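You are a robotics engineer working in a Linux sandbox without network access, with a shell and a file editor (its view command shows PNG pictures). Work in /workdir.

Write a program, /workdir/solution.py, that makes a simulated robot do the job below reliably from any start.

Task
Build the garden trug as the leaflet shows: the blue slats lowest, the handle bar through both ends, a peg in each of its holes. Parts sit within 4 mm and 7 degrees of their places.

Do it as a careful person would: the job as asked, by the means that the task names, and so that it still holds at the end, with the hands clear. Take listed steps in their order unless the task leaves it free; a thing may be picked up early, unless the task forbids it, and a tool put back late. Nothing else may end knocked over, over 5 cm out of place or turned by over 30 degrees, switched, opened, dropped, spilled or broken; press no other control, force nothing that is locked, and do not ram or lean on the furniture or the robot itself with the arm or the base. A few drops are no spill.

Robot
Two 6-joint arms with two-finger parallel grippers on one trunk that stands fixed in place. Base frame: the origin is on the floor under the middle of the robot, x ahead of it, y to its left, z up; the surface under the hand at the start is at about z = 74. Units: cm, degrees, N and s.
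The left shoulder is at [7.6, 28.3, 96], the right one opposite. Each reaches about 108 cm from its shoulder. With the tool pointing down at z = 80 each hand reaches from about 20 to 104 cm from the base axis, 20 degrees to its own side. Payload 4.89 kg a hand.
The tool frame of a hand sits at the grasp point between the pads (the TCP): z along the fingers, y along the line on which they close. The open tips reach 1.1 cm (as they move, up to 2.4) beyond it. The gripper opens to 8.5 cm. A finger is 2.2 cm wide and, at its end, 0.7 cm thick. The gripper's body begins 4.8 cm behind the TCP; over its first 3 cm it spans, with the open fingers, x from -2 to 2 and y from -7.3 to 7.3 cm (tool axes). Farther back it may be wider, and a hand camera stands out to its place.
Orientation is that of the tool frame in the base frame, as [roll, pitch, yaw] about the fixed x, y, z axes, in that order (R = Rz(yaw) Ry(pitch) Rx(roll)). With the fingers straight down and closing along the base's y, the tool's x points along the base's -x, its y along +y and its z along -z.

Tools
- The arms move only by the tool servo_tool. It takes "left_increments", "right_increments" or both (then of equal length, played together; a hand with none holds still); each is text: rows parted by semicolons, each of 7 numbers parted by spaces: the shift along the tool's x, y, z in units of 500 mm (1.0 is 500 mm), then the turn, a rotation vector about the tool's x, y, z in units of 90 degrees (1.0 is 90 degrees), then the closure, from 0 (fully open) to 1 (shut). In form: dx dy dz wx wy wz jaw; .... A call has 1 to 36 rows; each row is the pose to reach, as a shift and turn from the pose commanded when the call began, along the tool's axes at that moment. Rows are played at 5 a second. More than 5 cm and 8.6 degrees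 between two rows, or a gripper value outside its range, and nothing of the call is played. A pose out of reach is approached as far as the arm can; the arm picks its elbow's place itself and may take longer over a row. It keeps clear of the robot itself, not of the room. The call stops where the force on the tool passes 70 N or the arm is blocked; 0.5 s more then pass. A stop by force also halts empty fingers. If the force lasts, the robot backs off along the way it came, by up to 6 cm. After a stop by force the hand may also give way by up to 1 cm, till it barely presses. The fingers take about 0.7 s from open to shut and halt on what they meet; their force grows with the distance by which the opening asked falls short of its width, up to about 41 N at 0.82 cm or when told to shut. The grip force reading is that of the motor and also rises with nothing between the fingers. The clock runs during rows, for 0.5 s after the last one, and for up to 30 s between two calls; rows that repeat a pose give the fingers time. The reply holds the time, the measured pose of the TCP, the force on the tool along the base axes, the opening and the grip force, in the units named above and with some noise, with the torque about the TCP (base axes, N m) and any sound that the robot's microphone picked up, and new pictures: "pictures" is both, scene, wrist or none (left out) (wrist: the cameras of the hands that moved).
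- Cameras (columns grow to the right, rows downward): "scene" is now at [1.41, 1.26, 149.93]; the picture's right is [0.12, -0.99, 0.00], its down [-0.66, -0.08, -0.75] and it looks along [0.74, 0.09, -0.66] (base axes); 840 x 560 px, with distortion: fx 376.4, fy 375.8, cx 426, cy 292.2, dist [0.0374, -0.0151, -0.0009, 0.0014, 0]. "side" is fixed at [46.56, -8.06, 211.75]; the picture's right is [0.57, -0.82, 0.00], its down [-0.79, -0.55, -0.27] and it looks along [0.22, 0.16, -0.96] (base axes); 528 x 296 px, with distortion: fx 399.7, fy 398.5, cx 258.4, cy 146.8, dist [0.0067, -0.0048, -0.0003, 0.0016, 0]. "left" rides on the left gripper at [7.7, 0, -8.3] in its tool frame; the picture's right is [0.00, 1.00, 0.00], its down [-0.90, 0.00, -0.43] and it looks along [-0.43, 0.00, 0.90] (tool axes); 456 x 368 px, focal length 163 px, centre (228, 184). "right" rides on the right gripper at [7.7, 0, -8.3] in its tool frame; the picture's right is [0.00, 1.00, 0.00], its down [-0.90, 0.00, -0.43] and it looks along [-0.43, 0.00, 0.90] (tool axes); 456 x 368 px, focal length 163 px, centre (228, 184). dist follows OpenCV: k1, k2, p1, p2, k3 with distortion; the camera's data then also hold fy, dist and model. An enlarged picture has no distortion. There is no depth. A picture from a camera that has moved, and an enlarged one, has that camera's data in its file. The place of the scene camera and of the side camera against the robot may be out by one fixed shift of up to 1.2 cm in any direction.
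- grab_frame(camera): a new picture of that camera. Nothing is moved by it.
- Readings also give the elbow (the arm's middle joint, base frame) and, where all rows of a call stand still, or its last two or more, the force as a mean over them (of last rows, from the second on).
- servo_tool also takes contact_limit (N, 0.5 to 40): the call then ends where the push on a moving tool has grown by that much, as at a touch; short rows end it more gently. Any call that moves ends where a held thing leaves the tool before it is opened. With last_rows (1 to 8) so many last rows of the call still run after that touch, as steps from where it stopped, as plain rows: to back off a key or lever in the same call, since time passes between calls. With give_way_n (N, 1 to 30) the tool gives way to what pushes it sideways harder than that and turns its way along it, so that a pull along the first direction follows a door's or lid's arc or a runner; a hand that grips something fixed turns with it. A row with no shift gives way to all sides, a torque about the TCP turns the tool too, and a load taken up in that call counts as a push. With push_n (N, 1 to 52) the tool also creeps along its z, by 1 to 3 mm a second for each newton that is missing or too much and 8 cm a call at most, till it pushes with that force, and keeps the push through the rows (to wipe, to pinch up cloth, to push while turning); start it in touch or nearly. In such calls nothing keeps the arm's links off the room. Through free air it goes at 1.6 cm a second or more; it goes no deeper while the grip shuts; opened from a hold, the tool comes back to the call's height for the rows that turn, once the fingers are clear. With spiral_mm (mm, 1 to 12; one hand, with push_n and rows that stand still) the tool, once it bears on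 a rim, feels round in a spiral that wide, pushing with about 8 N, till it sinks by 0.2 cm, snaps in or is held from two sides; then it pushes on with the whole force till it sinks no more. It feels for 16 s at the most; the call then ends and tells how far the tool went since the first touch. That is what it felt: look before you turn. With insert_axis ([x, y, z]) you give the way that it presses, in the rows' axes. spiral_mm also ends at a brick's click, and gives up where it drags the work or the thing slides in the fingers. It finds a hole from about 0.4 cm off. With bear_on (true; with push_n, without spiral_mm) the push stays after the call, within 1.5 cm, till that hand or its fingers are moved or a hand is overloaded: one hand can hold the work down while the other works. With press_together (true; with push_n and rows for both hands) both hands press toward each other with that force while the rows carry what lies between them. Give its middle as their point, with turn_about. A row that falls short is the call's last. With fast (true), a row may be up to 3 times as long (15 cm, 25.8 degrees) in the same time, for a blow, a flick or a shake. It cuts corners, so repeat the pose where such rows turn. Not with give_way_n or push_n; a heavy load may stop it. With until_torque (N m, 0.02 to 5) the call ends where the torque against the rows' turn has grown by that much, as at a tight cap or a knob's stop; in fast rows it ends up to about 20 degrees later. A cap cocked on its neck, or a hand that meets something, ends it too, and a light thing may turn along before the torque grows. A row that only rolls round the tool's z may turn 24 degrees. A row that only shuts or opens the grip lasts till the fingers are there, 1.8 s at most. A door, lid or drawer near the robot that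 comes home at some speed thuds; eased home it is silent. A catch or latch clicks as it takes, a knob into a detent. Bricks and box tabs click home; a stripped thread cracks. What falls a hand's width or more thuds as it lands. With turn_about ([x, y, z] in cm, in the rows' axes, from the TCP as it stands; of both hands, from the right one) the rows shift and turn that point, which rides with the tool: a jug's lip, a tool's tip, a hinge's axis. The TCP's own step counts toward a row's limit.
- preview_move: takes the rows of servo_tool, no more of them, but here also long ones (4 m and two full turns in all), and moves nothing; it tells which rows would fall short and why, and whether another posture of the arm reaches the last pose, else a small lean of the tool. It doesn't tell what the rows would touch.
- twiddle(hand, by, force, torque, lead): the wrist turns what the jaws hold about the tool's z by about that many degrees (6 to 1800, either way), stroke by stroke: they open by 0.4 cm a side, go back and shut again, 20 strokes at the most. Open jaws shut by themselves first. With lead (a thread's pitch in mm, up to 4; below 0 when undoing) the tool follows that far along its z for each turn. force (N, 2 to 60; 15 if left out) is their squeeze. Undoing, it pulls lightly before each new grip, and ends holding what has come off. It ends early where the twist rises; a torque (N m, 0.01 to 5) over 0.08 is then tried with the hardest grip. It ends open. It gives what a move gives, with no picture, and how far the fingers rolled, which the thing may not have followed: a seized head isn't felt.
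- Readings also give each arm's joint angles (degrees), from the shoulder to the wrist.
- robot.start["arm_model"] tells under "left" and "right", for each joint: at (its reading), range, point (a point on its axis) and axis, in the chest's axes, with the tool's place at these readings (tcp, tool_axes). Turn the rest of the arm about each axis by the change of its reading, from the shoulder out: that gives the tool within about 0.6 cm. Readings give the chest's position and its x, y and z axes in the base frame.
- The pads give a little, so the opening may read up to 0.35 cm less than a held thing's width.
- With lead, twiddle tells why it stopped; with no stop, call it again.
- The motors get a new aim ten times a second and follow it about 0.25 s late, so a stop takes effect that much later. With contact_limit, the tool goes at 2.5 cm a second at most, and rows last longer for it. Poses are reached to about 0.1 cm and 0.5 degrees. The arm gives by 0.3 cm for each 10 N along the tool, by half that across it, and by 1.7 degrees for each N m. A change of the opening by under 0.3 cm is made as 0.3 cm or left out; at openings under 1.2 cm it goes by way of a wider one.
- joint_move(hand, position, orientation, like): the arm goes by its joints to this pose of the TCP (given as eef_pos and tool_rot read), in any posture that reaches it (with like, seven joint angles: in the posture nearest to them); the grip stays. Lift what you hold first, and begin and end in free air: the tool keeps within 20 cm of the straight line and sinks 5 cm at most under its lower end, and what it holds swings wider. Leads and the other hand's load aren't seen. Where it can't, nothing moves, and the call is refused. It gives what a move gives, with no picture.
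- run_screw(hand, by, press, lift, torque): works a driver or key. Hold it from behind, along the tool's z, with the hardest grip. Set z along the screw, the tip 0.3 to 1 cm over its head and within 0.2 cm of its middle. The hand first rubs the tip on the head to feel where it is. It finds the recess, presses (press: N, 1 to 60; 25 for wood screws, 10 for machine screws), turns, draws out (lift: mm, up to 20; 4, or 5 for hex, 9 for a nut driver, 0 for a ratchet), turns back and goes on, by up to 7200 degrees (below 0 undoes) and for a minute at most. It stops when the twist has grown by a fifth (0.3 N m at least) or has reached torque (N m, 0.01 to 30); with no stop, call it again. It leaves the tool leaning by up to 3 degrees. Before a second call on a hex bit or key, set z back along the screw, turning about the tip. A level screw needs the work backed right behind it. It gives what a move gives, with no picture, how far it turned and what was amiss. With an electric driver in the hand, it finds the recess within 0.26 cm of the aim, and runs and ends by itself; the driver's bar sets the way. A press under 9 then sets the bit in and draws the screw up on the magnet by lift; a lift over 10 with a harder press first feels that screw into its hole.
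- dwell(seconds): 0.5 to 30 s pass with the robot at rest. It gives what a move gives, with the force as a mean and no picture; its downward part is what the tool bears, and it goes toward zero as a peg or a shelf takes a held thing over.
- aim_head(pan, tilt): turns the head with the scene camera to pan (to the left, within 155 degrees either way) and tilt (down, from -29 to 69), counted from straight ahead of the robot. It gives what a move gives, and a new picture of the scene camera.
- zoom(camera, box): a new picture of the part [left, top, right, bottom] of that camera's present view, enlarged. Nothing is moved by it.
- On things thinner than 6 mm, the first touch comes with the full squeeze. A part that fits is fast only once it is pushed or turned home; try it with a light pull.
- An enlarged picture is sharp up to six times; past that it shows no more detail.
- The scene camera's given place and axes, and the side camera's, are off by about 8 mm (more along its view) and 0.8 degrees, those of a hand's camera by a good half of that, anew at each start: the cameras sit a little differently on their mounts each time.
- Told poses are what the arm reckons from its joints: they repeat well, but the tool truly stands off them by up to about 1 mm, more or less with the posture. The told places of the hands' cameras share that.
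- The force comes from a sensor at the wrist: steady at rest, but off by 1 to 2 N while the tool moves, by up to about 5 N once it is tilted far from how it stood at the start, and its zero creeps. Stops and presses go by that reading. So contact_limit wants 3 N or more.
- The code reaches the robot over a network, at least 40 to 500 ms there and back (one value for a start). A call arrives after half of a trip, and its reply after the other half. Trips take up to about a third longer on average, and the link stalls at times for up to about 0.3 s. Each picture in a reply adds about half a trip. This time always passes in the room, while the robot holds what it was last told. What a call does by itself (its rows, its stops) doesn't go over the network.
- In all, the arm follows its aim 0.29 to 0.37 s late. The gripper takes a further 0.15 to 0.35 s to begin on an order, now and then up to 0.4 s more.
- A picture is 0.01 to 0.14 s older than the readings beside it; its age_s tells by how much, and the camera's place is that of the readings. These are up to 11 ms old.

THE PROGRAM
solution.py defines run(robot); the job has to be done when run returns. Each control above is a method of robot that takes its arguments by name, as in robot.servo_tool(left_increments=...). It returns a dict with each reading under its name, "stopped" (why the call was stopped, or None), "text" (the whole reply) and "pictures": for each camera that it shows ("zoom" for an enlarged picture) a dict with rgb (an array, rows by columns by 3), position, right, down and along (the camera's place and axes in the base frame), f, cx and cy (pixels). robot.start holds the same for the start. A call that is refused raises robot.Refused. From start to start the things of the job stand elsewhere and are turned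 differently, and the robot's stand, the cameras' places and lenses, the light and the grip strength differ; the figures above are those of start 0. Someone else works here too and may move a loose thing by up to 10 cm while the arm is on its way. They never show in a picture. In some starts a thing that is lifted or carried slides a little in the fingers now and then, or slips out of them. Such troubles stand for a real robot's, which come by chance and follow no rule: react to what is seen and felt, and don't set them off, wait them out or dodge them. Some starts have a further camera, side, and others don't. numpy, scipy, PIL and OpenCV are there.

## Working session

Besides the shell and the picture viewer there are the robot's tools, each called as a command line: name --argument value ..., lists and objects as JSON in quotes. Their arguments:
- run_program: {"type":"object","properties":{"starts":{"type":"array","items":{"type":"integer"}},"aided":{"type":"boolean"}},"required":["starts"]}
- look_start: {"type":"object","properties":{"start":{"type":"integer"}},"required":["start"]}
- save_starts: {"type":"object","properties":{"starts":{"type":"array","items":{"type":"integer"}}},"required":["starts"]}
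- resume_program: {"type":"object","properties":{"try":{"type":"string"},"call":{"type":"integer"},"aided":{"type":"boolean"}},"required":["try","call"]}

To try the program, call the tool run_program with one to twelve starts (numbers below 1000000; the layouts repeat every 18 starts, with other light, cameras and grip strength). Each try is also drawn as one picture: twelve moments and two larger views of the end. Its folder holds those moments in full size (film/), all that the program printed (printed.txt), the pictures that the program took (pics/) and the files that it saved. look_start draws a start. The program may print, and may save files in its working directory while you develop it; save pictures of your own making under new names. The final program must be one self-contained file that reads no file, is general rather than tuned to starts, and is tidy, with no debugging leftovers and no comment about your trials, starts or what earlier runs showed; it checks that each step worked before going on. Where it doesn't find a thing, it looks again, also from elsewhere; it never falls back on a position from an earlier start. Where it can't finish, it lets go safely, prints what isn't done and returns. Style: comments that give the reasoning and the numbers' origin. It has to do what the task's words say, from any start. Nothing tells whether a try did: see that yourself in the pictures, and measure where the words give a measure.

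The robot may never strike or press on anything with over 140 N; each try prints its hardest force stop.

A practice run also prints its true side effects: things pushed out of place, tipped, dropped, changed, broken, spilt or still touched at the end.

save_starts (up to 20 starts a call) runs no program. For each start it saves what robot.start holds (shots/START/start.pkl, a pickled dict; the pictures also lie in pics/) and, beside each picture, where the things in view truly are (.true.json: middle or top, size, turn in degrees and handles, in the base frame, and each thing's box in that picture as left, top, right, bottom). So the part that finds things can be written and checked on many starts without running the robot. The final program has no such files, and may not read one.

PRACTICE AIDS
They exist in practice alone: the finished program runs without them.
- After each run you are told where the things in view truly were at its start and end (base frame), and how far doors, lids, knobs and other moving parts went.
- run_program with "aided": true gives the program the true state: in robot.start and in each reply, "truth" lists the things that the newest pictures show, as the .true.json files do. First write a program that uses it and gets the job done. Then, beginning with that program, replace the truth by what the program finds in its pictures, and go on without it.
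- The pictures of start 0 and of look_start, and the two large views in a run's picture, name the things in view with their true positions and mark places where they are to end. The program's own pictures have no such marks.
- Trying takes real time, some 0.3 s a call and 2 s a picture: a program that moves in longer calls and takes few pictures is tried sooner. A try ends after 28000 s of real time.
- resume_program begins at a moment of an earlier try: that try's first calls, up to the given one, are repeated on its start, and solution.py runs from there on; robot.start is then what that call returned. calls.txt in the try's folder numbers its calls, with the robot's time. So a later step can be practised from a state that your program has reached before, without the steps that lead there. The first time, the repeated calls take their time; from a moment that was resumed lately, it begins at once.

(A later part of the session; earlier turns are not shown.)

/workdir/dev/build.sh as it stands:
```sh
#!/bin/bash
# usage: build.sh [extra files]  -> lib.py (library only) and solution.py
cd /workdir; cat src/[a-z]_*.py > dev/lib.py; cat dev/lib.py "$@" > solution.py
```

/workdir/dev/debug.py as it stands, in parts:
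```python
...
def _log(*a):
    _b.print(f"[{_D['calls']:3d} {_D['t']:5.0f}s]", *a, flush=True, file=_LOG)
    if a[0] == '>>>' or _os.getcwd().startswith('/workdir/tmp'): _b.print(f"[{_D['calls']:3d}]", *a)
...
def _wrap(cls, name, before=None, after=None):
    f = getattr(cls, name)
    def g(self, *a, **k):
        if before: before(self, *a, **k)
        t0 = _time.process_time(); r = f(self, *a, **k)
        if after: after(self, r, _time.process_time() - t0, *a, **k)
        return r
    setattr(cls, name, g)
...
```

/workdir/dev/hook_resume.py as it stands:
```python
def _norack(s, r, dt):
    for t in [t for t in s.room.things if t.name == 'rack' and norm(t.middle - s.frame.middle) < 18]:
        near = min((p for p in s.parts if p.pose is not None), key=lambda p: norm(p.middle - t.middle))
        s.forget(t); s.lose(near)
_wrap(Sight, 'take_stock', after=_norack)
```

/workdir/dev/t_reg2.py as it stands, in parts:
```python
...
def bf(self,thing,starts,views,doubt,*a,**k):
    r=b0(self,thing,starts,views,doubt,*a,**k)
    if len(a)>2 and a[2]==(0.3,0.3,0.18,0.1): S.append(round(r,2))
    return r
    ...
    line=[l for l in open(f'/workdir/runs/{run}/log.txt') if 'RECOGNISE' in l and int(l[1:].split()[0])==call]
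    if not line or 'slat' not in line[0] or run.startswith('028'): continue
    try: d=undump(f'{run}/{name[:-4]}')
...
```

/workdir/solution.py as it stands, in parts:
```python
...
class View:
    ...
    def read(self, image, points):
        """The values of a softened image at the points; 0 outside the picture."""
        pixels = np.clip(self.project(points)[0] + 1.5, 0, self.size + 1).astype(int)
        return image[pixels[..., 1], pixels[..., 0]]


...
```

```bash
cd /workdir/dev; sed -i 's/a\[2\]==(0.3,0.3,0.18,0.1)/a[2]==(0.5,0.3,0.24,0.18,0.1)/' t_reg2.py; sed -i "s/    if not line or 'slat' not in line\[0\] or run.startswith('028'): continue/    if not line or 'slat' not in line[0] or run.startswith('028'): continue\n    if run in ('034_start5','034_start9','034_start15','034_start17') and call>200 and call not in (215,293): continue/" t_reg2.py; (OMP_NUM_THREADS=1 timeout 560 python t_reg2.py 0 > ../tmp/r0.txt 2>&1 &  OMP_NUM_THREADS=1 timeout 560 python t_reg2.py 1 > ../tmp/r1.txt 2>&1; wait); cat ../tmp/r0.txt ../tmp/r1.txt | sort | cut -c1-200
```

```text
015_start34 d0360_rec.pkl blue slat floor 0.52 DIFF [86.7 16.6 77.4] rpy[  2.  -1. 104.] -> [-0.  -4.7  3.2] rpy[ 2. -0.  0.]
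017_start56 d0123_rec.pkl blue slat floor 0.57 same -> [0.  4.6 3.1] rpy[-0. -0.  0.]
017_start56 d0214_rec.pkl plain slat floor 0.55 same -> [-0.1  4.8  6.9] rpy[-0. -0.  0.]
017_start63 d0083_rec.pkl blue slat floor 0.61 same -> [ 0.  -4.7  3.1] rpy[ 0.  0. -0.]
017_start63 d0192_rec.pkl plain slat floor 0.56 same -> [ 0.  -4.8  6.8] rpy[-0.  0.  0.]
017_start75 d0109_rec.pkl blue slat floor 0.72 same -> [-2.7  8.9  1.9] rpy[-1. -0. -0.]
017_start75 d0203_rec.pkl plain slat floor 0.52 same -> [ 0.  -4.6  6.9] rpy[   1.    0. -180.]
018_start0 d0069_rec.pkl blue slat floor 0.62 same -> [-0.1 -4.8  3.1] rpy[ 1.  0. -0.]
018_start0 d0154_rec.pkl plain slat floor 0.52 same -> [-0.  -4.7  6.9] rpy[ 1.  0. -0.]
018_start11 d0068_rec.pkl blue slat floor 0.52 same -> [ 0.3 -9.5  1.8] rpy[38. -0. -1.]
018_start11 d0114_rec.pkl blue slat floor 0.52 same -> [ 0.3 -9.5  1.7] rpy[37. -0. -2.]
018_start13 d0102_rec.pkl blue slat floor 0.69 same -> [0.1 4.8 3.2] rpy[-1.  0.  0.]
018_start13 d0180_rec.pkl plain slat floor 0.63 same -> [0.  4.8 7. ] rpy[1. 0. 0.]
018_start7 d0086_rec.pkl blue slat floor 0.57 same -> [-0.  -4.7  3.1] rpy[-0.  0. -0.]
018_start7 d0128_rec.pkl blue slat floor 0.62 same -> [0.  4.6 3.1] rpy[-1.  0.  0.]
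018_start7 d0197_rec.pkl plain slat floor 0.62 same -> [-0.   4.7  6.9] rpy[-1.  0. -0.]
019_start2 d0108_rec.pkl blue slat floor 0.58 same -> [-0.   4.8  3.6] rpy[ 0. -3. -0.]
019_start4 d0279_rec.pkl plain slat floor 0.59 same -> [-6.7 10.9  3.9] rpy[180.  -0.  -0.]
019_start5 d0213_rec.pkl plain slat floor 0.45 same -> False
019_start5 d0290_rec.pkl plain slat floor 0.6 same -> False
019_start5 d0301_rec.pkl plain slat floor 0.47 same -> False
019_start5 d0366_rec.pkl plain slat floor 0.59 same -> False
019_start5 d0377_rec.pkl plain slat floor 0.44 same -> False
019_start7 d0141_rec.pkl blue slat floor 0.61 DIFF [67.5 14.6 75.6] rpy[120.  -4. -73.] -> [1.8 6.4 1.5] rpy[ 101.   -4. -160.]
019_start7 d0166_rec.pkl blue slat floor 0.57 same -> [2.5 4.8 1.6] rpy[90. -0. 29.]
019_start8 d0066_rec.pkl blue slat floor 0.46 same -> [2.4 6.9 1.8] rpy[   0.    0. -180.]
019_start8 d0095_rec.pkl blue slat floor 0.46 same -> [5.4 7.4 1.9] rpy[-180.   -0.    5.]
020_start1 d0263_rec.pkl plain slat floor 0.66 same -> False
020_start10 d0125_rec.pkl blue slat floor 0.52 same -> [-0.8 14.   0.4] rpy[89.  0.  8.]
020_start11 d0182_rec.pkl plain slat floor 0.6 DIFF [93.5 33.4 74.9] rpy[71. -1. 90.] -> [11.1 -8.3  0.8] rpy[103.  -0. 179.]
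020_start11 d0240_rec.pkl plain slat floor 0.51 same -> [11.  -8.2  0.9] rpy[-71.   0. 179.]
020_start11 d0265_rec.pkl plain slat floor 0.61 same -> [11.  -8.2  0.9] rpy[-71.   0. 179.]
020_start11 d0290_rec.pkl plain slat floor 0.63 same -> [11.  -8.2  0.9] rpy[-72.   0. 179.]
020_start11 d0314_rec.pkl plain slat floor 0.58 same -> [11.1 -8.3  0.9] rpy[-72.  -0. 179.]
020_start11 d0339_rec.pkl plain slat floor 0.53 same -> [11.1 -8.3  0.8] rpy[-74.   0. 179.]
020_start11 d0363_rec.pkl plain slat floor 0.7 same -> [11.1 -8.3  0.9] rpy[-75.  -0. 179.]
020_start11 d0377_rec.pkl plain slat floor 0.63 same -> [11.1 -8.3  0.7] rpy[-75.   1. 179.]
020_start13 d0098_rec.pkl blue slat floor 0.75 same -> [-7.7  7.4  1.7] rpy[42.  0. -6.]
020_start13 d0138_rec.pkl blue slat floor 0.43 same -> False
020_start13 d0201_rec.pkl blue slat floor 0.44 same -> False
020_start13 d0265_rec.pkl blue slat floor 0.47 same -> False
020_start7 d0140_rec.pkl blue slat floor 0.59 same -> [0.1 4.7 3.1] rpy[-0.  0. -0.]
021_start11 d0096_rec.pkl blue slat floor 0.61 same -> [ 0.6 10.5  0.4] rpy[  90.   -0. -169.]
021_start11 d0151_rec.pkl blue slat floor 0.69 same -> [-1.2 10.7  0.9] rpy[  77.   -0. -176.]
021_start13 d0099_rec.pkl blue slat floor 0.76 same -> [-8.1  7.4  2.4] rpy[ 85.  -3. 138.]
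021_start14 d0288_rec.pkl plain slat floor 0.66 DIFF False -> [-0.1 -0.8  1.7] rpy[90. -0.  0.]
021_start14 d0299_rec.pkl plain slat floor 0.65 DIFF False -> [-0.1 -0.9  1.6] rpy[90. -0. -0.]
021_start14 d0401_rec.pkl plain slat floor 0.56 DIFF False -> [-0.  -0.9  1.6] rpy[90. -0.  0.]
021_start14 d0423_rec.pkl plain slat floor 0.62 DIFF False -> [-0.1 -0.8  1.7] rpy[90. -0.  0.]
021_start14 d0471_rec.pkl plain slat floor 0.63 DIFF False -> [-0.1 -0.9  1.6] rpy[90.  0. -0.]
021_start15 d0114_rec.pkl blue slat floor 0.47 same -> [ 0.  -4.7  3.1] rpy[0. 0. 0.]
021_start15 d0158_rec.pkl blue slat floor 0.53 same -> False
021_start16 d0234_rec.pkl plain slat floor 0.61 same -> False
021_start16 d0246_rec.pkl plain slat floor 0.48 same -> False
021_start16 d0338_rec.pkl plain slat floor 0.43 same -> False
021_start16 d0448_rec.pkl plain slat floor 0.56 DIFF False -> [0.  0.6 1.6] rpy[90. -0. -2.]
021_start16 d0481_rec.pkl plain slat floor 0.64 DIFF False -> [0.1 0.7 1.6] rpy[90. -0. -2.]
021_start21 d0099_rec.pkl blue slat floor 0.61 same -> [-3.   9.   1.9] rpy[179.   0.  -0.]
021_start22 d0121_rec.pkl blue slat floor 0.81 same -> False
021_start22 d0132_rec.pkl blue slat floor 0.41 same -> [-3.2  8.1  1.5] rpy[-55.  -0.   0.]
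021_start22 d0144_rec.pkl blue slat floor 0.54 same -> [-3.2  8.1  1.5] rpy[-55.  -0.  -0.]
021_start22 d0174_rec.pkl blue slat floor 0.69 same -> [ 0.  11.1  1.3] rpy[124.   0. 155.]
022_start22 d0119_rec.pkl blue slat floor 0.84 same -> False
022_start22 d0130_rec.pkl blue slat floor 0.46 same -> [-3.7  7.9  1.1] rpy[78. -2. -7.]
022_start22 d0141_rec.pkl blue slat floor 0.55 same -> [-3.5  7.9  1.1] rpy[104.   2. 173.]
022_start22 d0171_rec.pkl blue slat floor 0.71 same -> [ 0.5 12.2  1.8] rpy[94.  7. 13.]
022_start22 d0192_rec.pkl blue slat floor 0.55 same -> [9.2 9.8 0.4] rpy[90.  0. 10.]
022_start22 d0237_rec.pkl blue slat floor 0.43 same -> [-4.1  8.9  1.9] rpy[-179.    0.   -0.]
030_start116 d0053_rec.pkl blue slat floor 0.56 same -> [ 2.1 -6.9  1.6] rpy[ 78.  -4. 164.]
030_start116 d0090_rec.pkl blue slat floor 0.48 same -> [ 1.3 -7.1  1.5] rpy[ 78.  -3. 164.]
031_start118 d0042_rec.pkl blue slat floor 0.53 same -> [  3.3 -11.    0.4] rpy[ 90.   0. 168.]
032_start11 d0097_rec.pkl blue slat floor 0.67 same -> [ 0.7 10.8  0.4] rpy[90.  0. 11.]
032_start13 d0109_rec.pkl blue slat floor 0.52 same -> [-6.2 11.8  2. ] rpy[12. -0.  0.]
032_start13 d0140_rec.pkl blue slat floor 0.65 same -> [ 0.3 11.5  1.9] rpy[106.  -5.  20.]
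032_start13 d0295_rec.pkl plain slat floor 0.59 same -> [-23.3  15.1   0.4] rpy[90. -0.  7.]
032_start14 d0311_rec.pkl plain slat floor 0.65 DIFF [87.3 21.7 75.7] rpy[92. -1. 79.] -> [-0.1 -0.9  1.7] rpy[90. -0.  0.]
032_start14 d0334_rec.pkl plain slat floor 0.65 DIFF [86.6 22.  75.4] rpy[84. -0. 76.] -> [-0.1 -0.2  1.6] rpy[90. -1. -2.]
032_start14 d0348_rec.pkl plain slat floor 0.61 DIFF [86.7 22.  75.5] rpy[85. -0. 76.] -> [-0.  -0.2  1.6] rpy[90.  0. -2.]
032_start16 d0209_rec.pkl plain slat floor 0.46 same -> [-6.8 -7.2  6.2] rpy[  8. -24.  79.]
032_start39 d0096_rec.pkl blue slat floor 0.63 same -> [-4.5 10.1  2. ] rpy[   1.    0. -180.]
032_start40 d0121_rec.pkl blue slat floor 0.58 same -> [0.  5.5 9.9] rpy[150.   0.  -0.]
033_start3 d0137_rec.pkl plain slat floor 0.71 DIFF False -> [-0.   0.1  3.1] rpy[-0.  0. -0.]
033_start3 d0149_rec.pkl plain slat floor 0.48 DIFF False -> [-0.   0.1  3.1] rpy[ 0.  0. -0.]
033_start3 d0251_rec.pkl plain slat floor 0.53 DIFF False -> [-0.   0.1  3.1] rpy[-0.  0. -0.]
033_start3 d0311_rec.pkl plain slat floor 0.53 DIFF False -> [-0.   0.1  3.1] rpy[ 0.  0. -0.]
033_start3 d0371_rec.pkl plain slat floor 0.55 DIFF False -> [-0.   0.1  3.1] rpy[-0.  0. -0.]
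033_start3 d0417_rec.pkl plain slat floor 0.48 DIFF False -> [-0.   0.   3.1] rpy[ 0.  0. -0.]
033_start3 d0443_rec.pkl plain slat floor 0.54 DIFF False -> [-0.   0.1  3.1] rpy[ 0.  0. -0.]
033_start5 d0196_rec.pkl plain slat floor 0.39 DIFF False -> [-0.2  1.6  3.1] rpy[ 0. -0.  0.]
033_start5 d0207_rec.pkl plain slat floor 0.41 DIFF False -> [-0.   1.5  3.1] rpy[-0. -0.  0.]
033_start5 d0231_rec.pkl plain slat floor 0.71 DIFF False -> [-0.   1.6  3.1] rpy[0. 0. 0.]
033_start5 d0282_rec.pkl plain slat floor 0.42 DIFF False -> [0.  1.6 3.1] rpy[-0.  0.  0.]
033_start5 d0306_rec.pkl plain slat floor 0.59 DIFF False -> [-0.1  1.6  3.1] rpy[-0.  0.  0.]
033_start5 d0357_rec.pkl plain slat floor 0.36 DIFF False -> [0.  1.6 3.1] rpy[-0.  0.  0.]
033_start5 d0381_rec.pkl plain slat floor 0.55 DIFF False -> [0.  1.6 3.1] rpy[-0.  0.  0.]
033_start5 d0432_rec.pkl plain slat floor 0.41 DIFF False -> [0.  1.6 3.1] rpy[-0. -0.  0.]
033_start5 d0456_rec.pkl plain slat floor 0.6 DIFF False -> [0.  1.6 3.1] rpy[-0.  0.  0.]
033_start6 d0176_rec.pkl plain slat floor 0.57 same -> [  2.4 -11.3   0.4] rpy[90. -0. -1.]
033_start7 d0175_rec.pkl plain slat floor 0.67 DIFF False -> [-0.   0.9  3.1] rpy[ 0. -0. -0.]
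033_start7 d0186_rec.pkl plain slat floor 0.44 DIFF False -> [-0.   0.9  3.1] rpy[ 0. -0. -0.]
033_start7 d0209_rec.pkl plain slat floor 0.66 same -> [-21.4  -8.4  15.1] rpy[ 71. -61.  42.]
033_start7 d0240_rec.pkl plain slat floor 0.46 DIFF False -> [-0.1  0.9  3.1] rpy[ 0. -0. -0.]
033_start7 d0263_rec.pkl plain slat floor 0.67 same -> False
033_start7 d0310_rec.pkl plain slat floor 0.44 DIFF False -> [-0.   0.9  3.1] rpy[ 0. -0. -0.]
033_start7 d0333_rec.pkl plain slat floor 0.68 DIFF False -> [0.  0.9 3.1] rpy[ 0.  0. -0.]
033_start7 d0380_rec.pkl plain slat floor 0.45 DIFF False -> [0.  0.9 3.1] rpy[ 0. -0. -0.]
033_start7 d0403_rec.pkl plain slat floor 0.69 same -> [-22.8 -12.1  11.3] rpy[-135.  -75.  -11.]
033_start7 d0435_rec.pkl plain slat floor 0.72 same -> False
033_start7 d0446_rec.pkl plain slat floor 0.48 DIFF False -> [0.  0.9 3.1] rpy[ 0. -0. -0.]
033_start8 d0168_rec.pkl plain slat floor 0.6 DIFF False -> [0.1 0.6 3.1] rpy[ 0. -0. -0.]
033_start8 d0179_rec.pkl plain slat floor 0.46 DIFF False -> [0.  0.6 3.1] rpy[-0. -0. -0.]
033_start8 d0203_rec.pkl plain slat floor 0.52 DIFF False -> [0.  0.6 3.1] rpy[-0. -0. -0.]
033_start8 d0236_rec.pkl plain slat floor 0.43 DIFF [ 75.8 -16.2  74.4] rpy[90.  0. 88.] -> [0.1 0.7 3.1] rpy[ 0. -0. -0.]
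033_start8 d0270_rec.pkl plain slat floor 0.52 DIFF False -> [0.  0.6 3.1] rpy[-0. -0. -0.]
033_start8 d0281_rec.pkl plain slat floor 0.48 DIFF False -> [0.  0.6 3.1] rpy[-0. -0. -0.]
033_start8 d0305_rec.pkl plain slat floor 0.51 DIFF False -> [0.  0.6 3.1] rpy[-0. -0. -0.]
033_start8 d0338_rec.pkl plain slat floor 0.52 DIFF [ 76.1 -16.2  74.4] rpy[ 90.   0. -90.] -> [0.  0.7 3.1] rpy[-0. -0. -0.]
033_start8 d0370_rec.pkl plain slat floor 0.49 DIFF False -> [0.  0.7 3.1] rpy[-0. -0. -0.]
033_start8 d0381_rec.pkl plain slat floor 0.52 DIFF False -> [0.  0.7 3.1] rpy[-0. -0. -0.]
033_start8 d0403_rec.pkl plain slat floor 0.51 DIFF False -> [0.1 0.7 3.1] rpy[-0. -0. -0.]
033_start8 d0450_rec.pkl plain slat floor 0.49 DIFF False -> [0.  0.6 3.1] rpy[-0. -0. -0.]
034_start14 d0097_rec.pkl blue slat floor 0.69 same -> [ 0.4 -2.3  5.5] rpy[  90.  -21. -163.]
034_start15 d0187_rec.pkl plain slat floor 0.79 DIFF False -> [ 0.4 -2.1  5.6] rpy[ 90. -22.   0.]
034_start15 d0199_rec.pkl plain slat floor 0.6 same -> False
034_start17 d0166_rec.pkl plain slat floor 0.77 DIFF False -> [0.6 2.  5.5] rpy[ 90. -21.  25.]
034_start17 d0178_rec.pkl plain slat floor 0.85 DIFF False -> [0.6 2.  5.5] rpy[ 90. -21.  25.]
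034_start3 d0168_rec.pkl plain slat floor 0.58 same -> False
034_start3 d0180_rec.pkl plain slat floor 0.57 same -> [ 0.  -1.7 10.2] rpy[57. -2. 12.]
034_start5 d0169_rec.pkl plain slat floor 0.91 DIFF False -> [-0.3  0.6  5.1] rpy[110.  16.  10.]
034_start5 d0181_rec.pkl plain slat floor 0.87 DIFF False -> [-0.3  0.5  5.1] rpy[111.  16.  11.]
034_start8 d0194_rec.pkl plain slat floor 0.56 same -> [-2.  13.1  3.2] rpy[ 98.  13. 126.]
034_start9 d0073_rec.pkl blue slat floor 0.54 same -> [-0.  -4.8 10. ] rpy[-179.    3.  180.]
034_start9 d0293_rec.pkl plain slat floor 0.87 DIFF False -> [0.1 0.4 6. ] rpy[ -3. -16.   3.]
```

```bash
cd /workdir; for n in 5 9 15 17; do echo == $n; grep -n ">>>\|RECOGNISE\|FORCED\|lose" runs/034_start$n/log.txt | cut -c1-150 | head -14; done; cat dev/force_inside.py
```

```text
== 5
95:[150   430s] >>> forced drop 3 in plain slat [-0.3  1.6 22.1]
96:[152   434s] lose plain slat [77.06 15.58 96.16] rpy[  8.9  -0.1 -77.4]
97:[153   436s] >>> Trouble: the plain slat slipped out of the right hand.
117:[169   494s] RECOGNISE plain slat [77.06 15.58] False o041_recognise.jpg cpu 10.7
143:[181   552s] RECOGNISE plain slat [87.73 15.93] False o043_recognise.jpg cpu 11.5
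159:[193   614s] RECOGNISE plain slat [ 83.73 -12.07] False o045_recognise.jpg cpu 7.7
167:[205   667s] RECOGNISE plain slat [83.73 43.93] False o047_recognise.jpg cpu 5.9
190:[217   716s] RECOGNISE plain slat [62.73  1.93] False o049_recognise.jpg cpu 12.5
209:[228   765s] RECOGNISE plain slat [62.73 33.93] False o051_recognise.jpg cpu 7.3
210:[228   765s] >>> Trouble: there is nothing to be seen that makes a plain slat on a blue one.
235:[243   822s] RECOGNISE plain slat [87.72 15.93] False o053_recognise.jpg cpu 13.1
251:[256   890s] RECOGNISE plain slat [ 83.72 -12.07] False o055_recognise.jpg cpu 8.6
258:[268   943s] RECOGNISE plain slat [83.72 43.93] False o057_recognise.jpg cpu 1.8
280:[280   988s] RECOGNISE plain slat [62.72  1.93] False o059_recognise.jpg cpu 13.2
== 9
43:[ 56   158s] lose blue slat [95.72 18.14 85.95] rpy[ 0.1  0.1 97.3]
44:[ 57   160s] >>> Trouble: the blue slat slipped out of the left hand.
67:[ 73   217s] RECOGNISE blue slat [95.72 18.14] [95.86 18.13 84.01] rpy[-179.2    3.2  -82.9] o024_recognise.jpg cpu 5.3
76:[ 89   265s] lose blue slat [74.01 -6.03 76.08] rpy[-0.2 -0.  89.9]
92:[105   312s] RECOGNISE blue slat [74.01 -6.03] [74.04 -5.94 75.91] rpy[ 0.3 -0.2 89.9] o028_recognise.jpg cpu 4.0
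138:[197   550s] lose plain slat [94.51 47.41 81.07] rpy[  0.1   0.  -90.2]
139:[198   552s] >>> Trouble: the plain slat slipped out of the left hand.
165:[215   604s] RECOGNISE plain slat [94.51 47.41] [94.59 47.68 76.56] rpy[-178.4    0.   -90.4] o045_recognise.jpg cpu 9.8
190:[259   716s] >>> no forced drop
195:[274   762s] >>> forced drop 3 in plain slat [ 1.4  0.4 21.8]
196:[276   766s] lose plain slat [90.37 18.92 95.87] rpy[ -4.2  -0.3 -82.1]
197:[277   768s] >>> Trouble: the plain slat slipped out of the left hand.
230:[293   815s] RECOGNISE plain slat [90.37 18.92] False o055_recognise.jpg cpu 12.9
255:[304   864s] RECOGNISE plain slat [100.22  17.56] False o057_recognise.jpg cpu 8.2
== 15
37:[ 46   138s] RECOGNISE peg [88.45 10.89] [93.47  0.19 76.51] rpy[-0.5 -1.4  7.6] o016_recognise.jpg cpu 2.4
104:[167   442s] >>> forced drop 3 in plain slat [ 1.2 -0.9 20.7]
105:[169   445s] lose plain slat [80.35 12.12 94.7 ] rpy[-19.6  -0.2  98.1]
106:[170   448s] >>> Trouble: the plain slat slipped out of the right hand.
135:[187   502s] RECOGNISE plain slat [80.35 12.12] False o040_recognise.jpg cpu 11.6
158:[199   553s] RECOGNISE plain slat [88.56 10.89] False o042_recognise.jpg cpu 13.6
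167:[210   607s] RECOGNISE plain slat [ 84.56 -17.11] [74.85 10.87 80.88] rpy[ 2.5 -0.8 90.4] o044_recognise.jpg cpu 4.0
199:[221   648s] RECOGNISE plain slat [74.85 10.87] [83.63 12.17 74.43] rpy[ 90.   -0.  -89.9] o046_recognise.jpg cpu 14.3
202:[221   648s] lose plain slat [83.63 12.17 74.43] rpy[ 90.   -0.  -89.9]
203:[221   648s] >>> Trouble: no hand can get at the plain slat.
217:[235   696s] RECOGNISE plain slat [83.63 12.17] False o048_recognise.jpg cpu 3.3
252:[247   739s] RECOGNISE plain slat [88.56 10.89] False o050_recognise.jpg cpu 14.9
261:[259   802s] RECOGNISE plain slat [ 84.56 -17.11] [74.86 10.84 80.82] rpy[ 2.5 -0.5 90.4] o052_recognise.jpg cpu 5.0
293:[270   844s] RECOGNISE plain slat [74.86 10.84] [84.39 12.03 74.43] rpy[ 90.    0.  -89.8] o054_recognise.jpg cpu 15.0
== 17
87:[147   364s] >>> forced drop 3 in plain slat [ 0.4  2.2 20.2]
89:[149   368s] lose plain slat [77.58  9.63 94.12] rpy[-5.2 -0.2 99.8]
90:[150   370s] >>> Trouble: the plain slat slipped out of the right hand.
111:[166   413s] RECOGNISE plain slat [77.58  9.63] False o037_recognise.jpg cpu 13.3
137:[178   465s] RECOGNISE plain slat [88.82  9.26] False o039_recognise.jpg cpu 10.5
152:[189   510s] RECOGNISE plain slat [ 84.82 -18.74] False o041_recognise.jpg cpu 6.7
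165:[201   553s] RECOGNISE plain slat [84.82 37.26] False o043_recognise.jpg cpu 4.8
173:[213   591s] RECOGNISE plain slat [63.82 -4.74] False o045_recognise.jpg cpu 3.8
188:[225   634s] RECOGNISE plain slat [63.82 27.26] False o047_recognise.jpg cpu 5.2
189:[225   634s] >>> Trouble: there is nothing to be seen that makes a plain slat on a blue one.
215:[240   680s] RECOGNISE plain slat [88.83  9.26] False o049_recognise.jpg cpu 10.3
222:[251   725s] RECOGNISE plain slat [ 84.83 -18.74] False o051_recognise.jpg cpu 2.2
234:[263   764s] RECOGNISE plain slat [84.83 37.26] False o053_recognise.jpg cpu 4.2
241:[275   801s] RECOGNISE plain slat [63.83 -4.74] False o055_recognise.jpg cpu 3.6
_R = dict(n=0, rng=None)
_tr0 = Room.travel
def _tr(self, arm, path):
    job = _D['job']
    if _R['rng'] is None:
        _R['rng'] = rng = np.random.default_rng(7 + int(abs(self.rig.robot.start['left_eef_pos'][0]) * 100) + int(self.rig.head_picture['f'] * 10))
        _R['what'] = [(3, 'in'), (2, 'in'), (3, 'in'), (1, 'in'), (5, 'behind'), (6, 'behind'), (4, 'in'), (2, 'in')][rng.integers(8)]
    rng, (count, where) = _R['rng'], _R['what']
    if arm.load and path and not _R['n'] and sum(p.seat is not None for p in job.sight.parts) == count:
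        peg, F = arm.load.shape is PEG, job.frame.pose
        far = np.sign(F[0, 1])
        for k in range(20):
            local = (rng.uniform(-1.5, 1.5), rng.uniform(-4, 4), rng.uniform(15, 23)) if where == 'in' else (rng.uniform(-6, 6), far * rng.uniform(7.5, 9.5), 14 + k / 2)
            P = arm.aim if peg else path[-1]
            if not peg:
                L = P @ arm.grip
                P = turn('z', (heading(F) - heading(L) + 90) % 180 - 90 + rng.uniform(-10, 10)) @ P
                if arm.load.shape is BAR: local = (rng.uniform(-8, 8), rng.uniform(-3, 3), 21)
                P = P @ arm.grip @ turn('x', rng.uniform(-20, 20)) @ inv(arm.grip)
            T = shift(*put(F, local) - (P @ arm.grip)[:3, 3]) @ P
            if arm.linkage.spare(T) > 1 and self.gap(arm, arm.stance(T), ()) > 0.5 and (way := self.route(arm, T, 0.5)): break
        else:
            print('no forced drop'); return _tr0(self, arm, path)
        _R['n'] = 1
        _tr0(self, arm, way)
        part, arm.load = arm.load, None
        print('forced drop', count, where, part.name, np.round(local, 1))
        w = arm.opening
        self.rig.set_opening(arm, w + 0.6); arm.load = part; self.rig.set_opening(arm, 0)
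        raise Trouble('still held')
    _tr0(self, arm, path)
Room.travel = _tr
_wrap(Job, 'take_out', after=lambda s, r, dt, p: _log('>>>', 'TAKE OUT', r))
_wrap(Job, 'draw_frame', after=lambda s, r, dt, *p: _log('>>>', 'DRAW', r))
```

```bash
cd /workdir; cat > dev/hook_log.py <<'E'
_wrap(Job, 'take_out', after=lambda s, r, dt, p: _log('>>>', 'TAKE OUT', r))
_wrap(Job, 'draw_frame', after=lambda s, r, dt, *p: _log('>>>', 'DRAW', r))
E
dev/build.sh dev/debug.py dev/hooks.py dev/hook_resume.py dev/hook_log.py; python -c "import ast;ast.parse(open('solution.py').read())"
```

```text
(no output)
```

resume_program --try "034_start17" --call 150

```text
start 17: the program ran to its end; ended at 2044 s after 657 calls; force stops 0; side effects: none; picture: runs/036_start17/film.png
truly, at the start (base frame, cm): trug frame middle [79.8, 9.3, 83.0], turned -89.0 degrees; side slat middle [79.6, 37.5, 76.5], turned -90.0 degrees; side slat middle [79.6, -17.5, 76.5], turned -90.0 degrees; side slat middle [84.4, 37.5, 76.5], turned -90.0 degrees; side slat middle [84.4, -17.5, 76.5], turned -90.0 degrees; handle bar middle [68.4, 9.0, 75.0], turned -90.0 degrees; locking peg middle [61.3, -18.6, 76.5], turned 44.0 degrees; locking peg middle [64.7, 0.8, 76.5], turned 78.0 degrees
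truly, at the end (base frame, cm): trug frame middle [79.6, 9.8, 83.0], turned -90.0 degrees; side slat middle [84.4, 9.8, 77.1], turned 90.0 degrees; side slat middle [64.1, 15.0, 75.9], turned -90.0 degrees; side slat middle [73.3, 29.0, 75.9], turned 180.0 degrees; side slat middle [59.0, 14.9, 74.4], turned 90.0 degrees; handle bar middle [68.4, 9.0, 75.0], turned -90.0 degrees; locking peg middle [61.3, -18.6, 76.5], turned 44.0 degrees; locking peg middle [64.7, 0.8, 76.5], turned 78.0 degrees
[291] >>> Trouble: the blue slat met something on its way in.
[303] >>> Trouble: the blue slat met something on its way in.
[315] >>> Trouble: the blue slat met something on its way in.
[326] >>> Trouble: the blue slat met something on its way in.
[373] >>> Trouble: the blue slat met something on its way in.
[385] >>> Trouble: the blue slat met something on its way in.
[397] >>> Trouble: the blue slat met something on its way in.
[408] >>> Trouble: the blue slat met something on its way in.
[455] >>> Trouble: the blue slat met something on its way in.
[467] >>> Trouble: the blue slat met something on its way in.
[479] >>> Trouble: the blue slat met something on its way in.
[488] >>> Trouble: the blue slat and its place do not show as they should.
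[536] >>> Trouble: the blue slat met something on its way in.
[548] >>> Trouble: the blue slat met something on its way in.
[562] >>> Trouble: the blue slat met something on its way in.
[574] >>> Trouble: the blue slat met something on its way in.
[620] >>> Trouble: the blue slat met something on its way in.
[634] >>> Trouble: the blue slat met something on its way in.
[646] >>> Trouble: the blue slat met something on its way in.
[654] >>> Not done: a blue slat in its groove.
[654] >>> Not done: a plain slat on a blue one.
[654] >>> Not done: a plain slat on a blue one.
[654] >>> Not done: the bar through both ends.
[654] >>> Not done: a peg in the bar.
[654] >>> Not done: a peg in the bar.
```

resume_program --try "034_start5" --call 153

```text
start 5: the program ran to its end; ended at 3003 s after 730 calls; force stops 0; side effects: none; picture: runs/037_start5/film.png
truly, at the start (base frame, cm): trug frame middle [78.7, 16.1, 83.0], turned -87.0 degrees; side slat middle [74.6, 42.5, 76.5], turned -90.0 degrees; side slat middle [74.6, -12.5, 76.5], turned -90.0 degrees; side slat middle [79.4, 42.5, 76.5], turned -90.0 degrees; side slat middle [79.4, -12.5, 76.5], turned -90.0 degrees; handle bar middle [54.9, 21.4, 75.0], turned 88.0 degrees; locking peg middle [83.0, -4.7, 76.5], turned 93.0 degrees; locking peg middle [64.2, 8.3, 76.5], turned -134.0 degrees
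truly, at the end (base frame, cm): trug frame middle [79.0, 16.1, 83.0], turned -88.0 degrees; side slat middle [83.8, 16.2, 77.1], turned 92.0 degrees; side slat middle [74.3, 15.9, 77.1], turned 93.0 degrees; side slat middle [83.7, 16.4, 80.9], turned 92.0 degrees; side slat middle [78.7, 15.8, 79.0], turned 103.0 degrees; handle bar middle [54.9, 21.4, 75.0], turned 88.0 degrees; locking peg middle [83.0, -4.7, 76.5], turned 93.0 degrees; locking peg middle [64.2, 8.3, 76.5], turned -134.0 degrees
[268] >>> Trouble: the plain slat is not where it was.
[294] >>> Trouble: the fingers met something on the way down to the plain slat.
[318] >>> Trouble: the fingers met something on the way down to the plain slat.
[342] >>> Trouble: the fingers met something on the way down to the plain slat.
[366] >>> Trouble: the fingers met something on the way down to the plain slat.
[390] >>> Trouble: the fingers met something on the way down to the plain slat.
[414] >>> Trouble: the fingers met something on the way down to the plain slat.
[438] >>> Trouble: the fingers met something on the way down to the plain slat.
[462] >>> Trouble: the fingers met something on the way down to the plain slat.
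[486] >>> Trouble: the fingers met something on the way down to the plain slat.
[510] >>> Trouble: the fingers met something on the way down to the plain slat.
[534] >>> Trouble: the fingers met something on the way down to the plain slat.
[558] >>> Trouble: the fingers met something on the way down to the plain slat.
[582] >>> Trouble: the fingers met something on the way down to the plain slat.
[606] >>> Trouble: the fingers met something on the way down to the plain slat.
[630] >>> Trouble: the fingers met something on the way down to the plain slat.
[654] >>> Trouble: the fingers met something on the way down to the plain slat.
[678] >>> Trouble: the fingers met something on the way down to the plain slat.
[702] >>> Trouble: the fingers met something on the way down to the plain slat.
[726] >>> Trouble: the fingers met something on the way down to the plain slat.
[727] >>> Not done: a blue slat in its groove.
[727] >>> Not done: a plain slat on a blue one.
[727] >>> Not done: a plain slat on a blue one.
[727] >>> Not done: the bar through both ends.
[727] >>> Not done: a peg in the bar.
[727] >>> Not done: a peg in the bar.
```

resume_program --try "034_start9" --call 277

```text
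start 9: the program ran to its end; ended at 1804 s after 379 calls; force stops 0; side effects: none; picture: runs/038_start9/film.png
truly, at the start (base frame, cm): trug frame middle [91.1, 17.6, 83.0], turned -83.0 degrees; side slat middle [89.6, 47.5, 76.5], turned -90.0 degrees; side slat middle [89.6, -7.5, 76.5], turned -90.0 degrees; side slat middle [94.4, 47.5, 76.5], turned -90.0 degrees; side slat middle [94.4, -7.5, 76.5], turned -90.0 degrees; handle bar middle [70.4, 22.8, 75.0], turned 84.0 degrees; locking peg middle [78.6, 15.5, 76.5], turned -129.0 degrees; locking peg middle [83.3, -13.5, 76.5], turned -171.0 degrees
truly, at the end (base frame, cm): trug frame middle [90.8, 17.3, 83.0], turned -82.0 degrees; side slat middle [95.4, 17.9, 77.1], turned -82.0 degrees; side slat middle [86.1, 16.6, 77.1], turned 98.0 degrees; side slat middle [95.4, 18.0, 80.9], turned 98.0 degrees; side slat middle [86.1, 16.8, 80.9], turned 98.0 degrees; handle bar middle [90.8, 17.3, 88.9], turned 98.0 degrees; locking peg middle [89.0, 30.1, 89.6], turned 167.0 degrees; locking peg middle [92.6, 4.5, 89.6], turned -122.0 degrees
[ 93] >>> Trouble: the fingers shut to 1.34 cm on the plain slat.
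[181] >>> Trouble: the blue slat is not where it was.
```

resume_program --try "034_start15" --call 170

```text
start 15: the program ran to its end; ended at 2774 s after 676 calls; force stops 0; side effects: none; picture: runs/039_start15/film.png
truly, at the start (base frame, cm): trug frame middle [79.5, 10.9, 83.0], turned -90.0 degrees; side slat middle [84.6, 37.5, 76.5], turned -90.0 degrees; side slat middle [84.6, -17.5, 76.5], turned -90.0 degrees; side slat middle [89.4, 37.5, 76.5], turned -90.0 degrees; side slat middle [89.4, -17.5, 76.5], turned -90.0 degrees; handle bar middle [71.0, 10.0, 75.0], turned -90.0 degrees; locking peg middle [64.0, -3.1, 76.5], turned 164.0 degrees; locking peg middle [93.5, 0.2, 76.5], turned 16.0 degrees
truly, at the end (base frame, cm): trug frame middle [79.0, 10.9, 83.0], turned -90.0 degrees; side slat middle [83.7, 10.8, 77.1], turned 90.0 degrees; side slat middle [78.9, 10.8, 79.2], turned 102.0 degrees; side slat middle [83.7, 10.9, 80.9], turned -90.0 degrees; side slat middle [80.0, 10.8, 75.6], turned -90.0 degrees; handle bar middle [71.0, 10.0, 75.0], turned -90.0 degrees; locking peg middle [64.0, -3.1, 76.5], turned 164.0 degrees; locking peg middle [93.5, 0.2, 76.5], turned 16.0 degrees
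[238] >>> Trouble: the blue slat met something on its way in.
[251] >>> Trouble: the blue slat met something on its way in.
[264] >>> Trouble: the blue slat met something on its way in.
[275] >>> Trouble: the blue slat met something on its way in.
[328] >>> Trouble: the blue slat met something on its way in.
[339] >>> Trouble: the blue slat met something on its way in.
[353] >>> Trouble: the blue slat met something on its way in.
[367] >>> Trouble: the blue slat met something on its way in.
[404] >>> Trouble: the blue slat slipped out of the left hand.
[430] >>> Trouble: the fingers met something on the way down to the blue slat.
[613] >>> Trouble: there is nothing to be seen that makes a plain slat on a blue one.
[673] >>> Trouble: there is nothing to be seen that makes a plain slat on a blue one.
[673] >>> Not done: a plain slat on a blue one.
[673] >>> Not done: the bar through both ends.
[673] >>> Not done: a peg in the bar.
[673] >>> Not done: a peg in the bar.
```

```bash
cd /workdir; cp tmp/final_v2.py solution.py; for r in 036_start17 037_start5 039_start15; do echo == $r; grep "RECOGNISE\|SEATED\|plan \|>>>\|took\|lose" runs/$r/log.txt | cut -c1-190 | head -24; done; echo == 038; grep "RECOGNISE\|SEATED\|plan \|>>>\|took\|lose" runs/038_start9/log.txt | cut -c1-190 | head -30
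```

```text
== 036_start17
[ 31   465s] lose blue slat [84.4   8.36 76.48] rpy[ 0.   0.  91.7]
[ 31   465s] lose plain slat [88.95  9.03 76.48] rpy[-0.  -0.  90.4]
[ 45   509s] RECOGNISE blue slat [84.4   8.36] False o029_recognise.jpg cpu 13.0
[ 57   558s] RECOGNISE blue slat [88.77  9.25] False o031_recognise.jpg cpu 11.6
[ 69   608s] RECOGNISE blue slat [ 84.77 -18.75] [75.    9.19 77.13] rpy[ 0.1 -0.2 90.6] o033_recognise.jpg cpu 8.4
[ 80   644s] RECOGNISE blue slat [75.    9.19] [74.89  9.2  77.17] rpy[-0.1  0.2 90.5] o035_recognise.jpg cpu 9.6
[ 92   689s] RECOGNISE blue slat [88.77  9.25] False o037_recognise.jpg cpu 7.1
[104   735s] RECOGNISE blue slat [ 84.77 -18.75] [75.04  9.19 77.11] rpy[-0.2 -0.1 90.2] o039_recognise.jpg cpu 0.6
[115   763s] RECOGNISE blue slat [75.04  9.19] [74.9   9.21 77.16] rpy[-0.  -0.1 90.7] o041_recognise.jpg cpu 8.1
[127   807s] RECOGNISE plain slat [88.95  9.03] [77.79  9.86 79.5 ] rpy[ 90.4 -21.  115.7] o043_recognise.jpg cpu 9.9
[139   854s] RECOGNISE plain slat [88.77  9.25] False o045_recognise.jpg cpu 10.4
[151   904s] RECOGNISE plain slat [ 84.77 -18.75] False o047_recognise.jpg cpu 2.8
[163   947s] RECOGNISE plain slat [84.77 37.25] False o049_recognise.jpg cpu 3.9
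[175   985s] RECOGNISE plain slat [63.77 -4.75] [83.98 12.03 81.3 ] rpy[  50.9  -23.  -117.9] o052_recognise.jpg cpu 8.0
[187  1028s] RECOGNISE plain slat [83.98 12.03] [84.75  8.15 80.86] rpy[-12.4   0.2  90.5] o055_recognise.jpg cpu 12.9
[187  1028s] SEATED blue slat [ 0.01  0.18  0.11 -0.04  0.14 -0.14]
[190  1028s] plan plain slat [77.78  9.85 79.51] -> [79.79  9.26 73.96] 20.19 left pass [-3.5  -1.89  0.  ] rpy[ 90.   0. 180.] INDIRECT cpu 0.6
[198  1058s] took left 3.81 [ 0.3 -0.1  0.7]
[205  1080s] lose plain slat [58.96 14.96 74.58] rpy[-89.9  -0.1  90.2]
[209  1086s] lose plain slat [84.76  8.17 80.86] rpy[-12.4   0.2  90.3]
[221  1122s] RECOGNISE plain slat [58.96 14.96] [58.92 14.88 74.43] rpy[90.  -0.  90.3] o063_recognise.jpg cpu 6.6
[232  1160s] RECOGNISE plain slat [84.76  8.17] [84.38  8.46 80.95] rpy[-1.4  0.1 90.5] o065_recognise.jpg cpu 10.4
[232  1160s] plan plain slat [84.38  8.46 80.95] -> [79.79  9.25 73.96] 19.96 left fit [-0.    0.    1.99] rpy[180.   0. 180.] INDIRECT cpu 0.8
[240  1187s] took left 0.9 [ 0.   0.3 -0.9]
== 037_start5
[ 48   615s] RECOGNISE blue slat [87.6  15.94] [73.86 15.14 77.17] rpy[-0.2 -0.1 93.7] o027_recognise.jpg cpu 12.2
[ 62   678s] RECOGNISE blue slat [87.6  15.94] [73.83 15.58 77.17] rpy[-0.2 -0.  93.6] o029_recognise.jpg cpu 7.3
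[ 76   737s] RECOGNISE plain slat [87.6  15.94] False o031_recognise.jpg cpu 11.6
[ 87   792s] RECOGNISE plain slat [ 83.6  -12.06] False o033_recognise.jpg cpu 6.4
[100   847s] RECOGNISE plain slat [83.6  43.94] False o035_recognise.jpg cpu 4.7
[112   896s] RECOGNISE plain slat [62.6   1.94] False o037_recognise.jpg cpu 6.1
[123   938s] RECOGNISE plain slat [62.6  33.94] False o039_recognise.jpg cpu 6.5
[137   996s] RECOGNISE plain slat [87.6  15.94] False o041_recognise.jpg cpu 11.9
[149  1053s] RECOGNISE plain slat [ 83.6  -12.06] False o043_recognise.jpg cpu 6.6
[162  1108s] RECOGNISE plain slat [83.6  43.94] False o045_recognise.jpg cpu 4.6
[174  1156s] RECOGNISE plain slat [62.6   1.94] False o047_recognise.jpg cpu 5.8
[185  1198s] RECOGNISE plain slat [62.6  33.94] False o049_recognise.jpg cpu 6.2
[185  1198s] SEATED blue slat [-0.07  0.08  0.06 -0.2   0.02  0.12]
[202  1259s] RECOGNISE plain slat [87.58 15.94] False o051_recognise.jpg cpu 13.4
[213  1315s] RECOGNISE plain slat [ 83.58 -12.06] False o053_recognise.jpg cpu 5.9
[226  1370s] RECOGNISE plain slat [83.58 43.94] False o055_recognise.jpg cpu 4.5
[238  1419s] RECOGNISE plain slat [62.58  1.94] False o057_recognise.jpg cpu 5.8
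[249  1461s] RECOGNISE plain slat [62.58 33.94] False o059_recognise.jpg cpu 6.5
[263  1519s] RECOGNISE plain slat [87.58 15.94] [84.35 17.15 79.77] rpy[-14.8  -0.  -86.3] o062_recognise.jpg cpu 14.0
[263  1519s] plan plain slat [84.35 17.15 79.77] -> [78.58 15.94 74.01] 21.25 left shift [ 0.   -0.11  0.4 ] rpy[-165.2    0.    -0. ] INDIRECT cpu 0.6
[268  1542s] lose plain slat [84.35 17.15 79.77] rpy[-14.8  -0.  -86.3]
[268  1542s] >>> Trouble: the plain slat is not where it was.
[285  1602s] RECOGNISE plain slat [84.35 17.15] [78.22 15.56 79.19] rpy[110.3  15.5 104.1] o066_recognise.jpg cpu 11.2
[285  1602s] plan plain slat [78.22 15.56 79.19] -> [78.6  15.95 74.01] 20.56 left pass [-3.5  -1.89  0.  ] rpy[ 90.   0. 180.] INDIRECT cpu 0.5
== 039_start15
[ 31   563s] lose plain slat [89.56 10.8  76.48] rpy[ 0.   0.  90.2]
[ 46   623s] RECOGNISE blue slat [88.52 10.89] [74.87 10.9  77.12] rpy[-0.2 -0.2 90.5] o031_recognise.jpg cpu 21.2
[ 58   682s] RECOGNISE blue slat [88.52 10.89] [74.85 10.94 77.14] rpy[-0.4 -0.1 90.5] o033_recognise.jpg cpu 14.6
[ 70   738s] RECOGNISE plain slat [89.56 10.8 ] [81.65 11.25 79.59] rpy[ 90.3 -21.7  90.6] o035_recognise.jpg cpu 11.8
[ 82   789s] RECOGNISE plain slat [88.52 10.89] [84.14  9.73 81.04] rpy[177.9  -0.3  90.6] o038_recognise.jpg cpu 10.3
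[ 94   840s] RECOGNISE peg [88.52 10.89] [93.45  0.2  76.53] rpy[-0.  -0.8  8.8] o041_recognise.jpg cpu 2.7
[ 94   840s] SEATED blue slat [ 0.03 -0.04  0.05 -0.21 -0.13  0.31]
[ 97   840s] plan plain slat [81.57 11.19 79.6 ] -> [79.53 10.88 73.98] inf cpu 0.7
[ 97   840s] plan plain slat [80.07 11.17 79.6 ] -> [79.53 10.88 73.98] 25.74 left pass [-9.74 -2.07  0.  ] rpy[ 90.   0. 168.] INDIRECT cpu 0.8
[105   870s] lose plain slat [80.13 11.2  79.54] rpy[ 90.3 -21.7  90.6]
[121   921s] RECOGNISE plain slat [80.13 11.2 ] False o045_recognise.jpg cpu 16.6
[133   978s] RECOGNISE plain slat [88.52 10.87] False o047_recognise.jpg cpu 14.7
[145  1036s] RECOGNISE plain slat [ 84.52 -17.13] False o049_recognise.jpg cpu 6.2
[157  1087s] RECOGNISE plain slat [84.52 38.87] False o051_recognise.jpg cpu 3.4
[168  1125s] RECOGNISE plain slat [63.52 -3.13] False o053_recognise.jpg cpu 7.3
[180  1175s] RECOGNISE plain slat [63.52 28.87] False o055_recognise.jpg cpu 11.5
[180  1175s] plan plain slat [84.16  9.65 81.04] -> [79.52 10.87 73.98] 19.95 left fit [-0.    0.    1.99] rpy[180.   0. 180.] INDIRECT cpu 1.2
[188  1205s] took left 0.92 [-0.8  0.9  0.2]
[196  1237s] lose plain slat [63.97 15.01 76.03] rpy[ 0.2  0.2 90.2]
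[212  1288s] RECOGNISE plain slat [63.97 15.01] [64.15 13.98 75.91] rpy[-178.4    0.1  -89.5] o061_recognise.jpg cpu 10.6
[212  1288s] plan blue slat [74.94 10.99 77.13] -> [84.24 10.9  77.08] 2.87 left fit [2.   0.   1.99] rpy[180.   0. 180.] direct cpu 0.9
[221  1321s] took left 0.92 [-1.2  1.1 -0.5]
[238  1356s] >>> Trouble: the blue slat met something on its way in.
[251  1373s] >>> Trouble: the blue slat met something on its way in.
== 038
[ 32   878s] lose plain slat [102.1   19.81  76.55] rpy[-0.   0.  93.1]
[ 46   924s] RECOGNISE blue slat [100.19  17.58] [86.5  16.91 77.11] rpy[-0.4 -0.1 97.7] o026_recognise.jpg cpu 11.5
[ 57   970s] RECOGNISE blue slat [100.19  17.58] [86.5  16.86 77.12] rpy[-0.5 -0.2 97.8] o028_recognise.jpg cpu 8.0
[ 68  1010s] RECOGNISE plain slat [102.1   19.81] [96.6  19.53 79.89] rpy[ 13.   -0.2 -82.3] o031_recognise.jpg cpu 11.1
[ 80  1061s] RECOGNISE plain slat [100.19  17.58] [90.75 17.52 79.99] rpy[ -3.2 -16.2 100.2] o033_recognise.jpg cpu 9.0
[ 80  1061s] SEATED blue slat [-0.05  0.04 -0.03 -0.42 -0.14  0.1 ]
[ 83  1061s] plan plain slat [96.67 19.45 79.89] -> [91.18 17.57 74.04] 20.39 left fit [-0.    0.    1.99] rpy[180.   0. 180.] INDIRECT cpu 0.5
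[ 93  1095s] lose plain slat [96.27 19.02 79.91] rpy[-13.    0.2  97.3]
[ 93  1095s] >>> Trouble: the fingers shut to 1.34 cm on the plain slat.
[109  1145s] RECOGNISE plain slat [96.27 19.02] [95.89 19.17 80.93] rpy[  0.7  -0.  -82.5] o038_recognise.jpg cpu 10.5
[109  1145s] plan plain slat [95.89 19.17 80.93] -> [91.37 17.61 74.04] 23.69 left fit [-1.18  0.    2.22] rpy[180. -20. 180.] INDIRECT cpu 0.2
[117  1172s] took left 0.93 [-1.  -1.7  1.3]
[124  1193s] lose plain slat [74.01 -5.98 75.98] rpy[ 0.1  0.1 90. ]
[139  1236s] RECOGNISE plain slat [74.01 -5.98] [74.07 -6.87 75.92] rpy[-0.8 -0.1 89.9] o042_recognise.jpg cpu 4.6
[139  1236s] plan plain slat [90.95 17.46 79.98] -> [91.37 17.61 74.03] 21.28 left fit [-0.41  0.    2.14] rpy[180.  10. 180.] INDIRECT cpu 0.4
[147  1257s] took left 0.9 [ 0.2 -0.8  1.2]
[157  1289s] lose plain slat [ 68.98 -13.05  76.1 ] rpy[-0.3  0.2 90.2]
[174  1340s] RECOGNISE plain slat [ 68.98 -13.05] [ 69.07 -13.12  75.94] rpy[-0.4 -0.1 90.2] o048_recognise.jpg cpu 7.5
[174  1340s] plan blue slat [86.65 16.88 77.12] -> [95.51 17.93 77.14] 9.91 left fit [-4.81  0.    2.22] rpy[180. -30. 180.] direct cpu 0.5
[181  1365s] lose blue slat [86.65 16.88 77.12] rpy[-0.5 -0.2 97.9]
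[181  1365s] >>> Trouble: the blue slat is not where it was.
[198  1416s] RECOGNISE blue slat [86.65 16.88] [95.42 17.95 77.15] rpy[-0.6 -0.1 97.9] o050_recognise.jpg cpu 12.7
[198  1416s] SEATED blue slat [ 0.03  0.11  0.01 -0.53 -0.07 -0.22]
[201  1416s] plan plain slat [73.97 -6.87 75.96] -> [95.5  17.94 80.94] 7.64 left fit [-2.81  0.    2.22] rpy[180. -30. 180.] direct cpu 1.8
[201  1416s] plan plain slat [ 68.99 -13.12  75.96] -> [95.5  17.94 80.94] 7.68 left fit [-2.81  0.    2.22] rpy[180. -30. 180.] direct cpu 1.6
[211  1460s] took left 0.9 [-1.  -1.5  1.4]
[233  1500s] SEATED plain slat [-0.   -0.   -0.03 -0.51  0.18 -0.01]
[238  1515s] plan plain slat [ 68.99 -13.12  75.97] -> [86.26 16.6  80.94] 2.32 left fit [-0.    0.    1.99] rpy[180.   0. 180.] direct cpu 0.9
[248  1546s] took left 0.9 [-0.5 -1.1  1.3]
[266  1574s] SEATED plain slat [ 0.03  0.05 -0.06 -1.42 -0.12  0.27]
```

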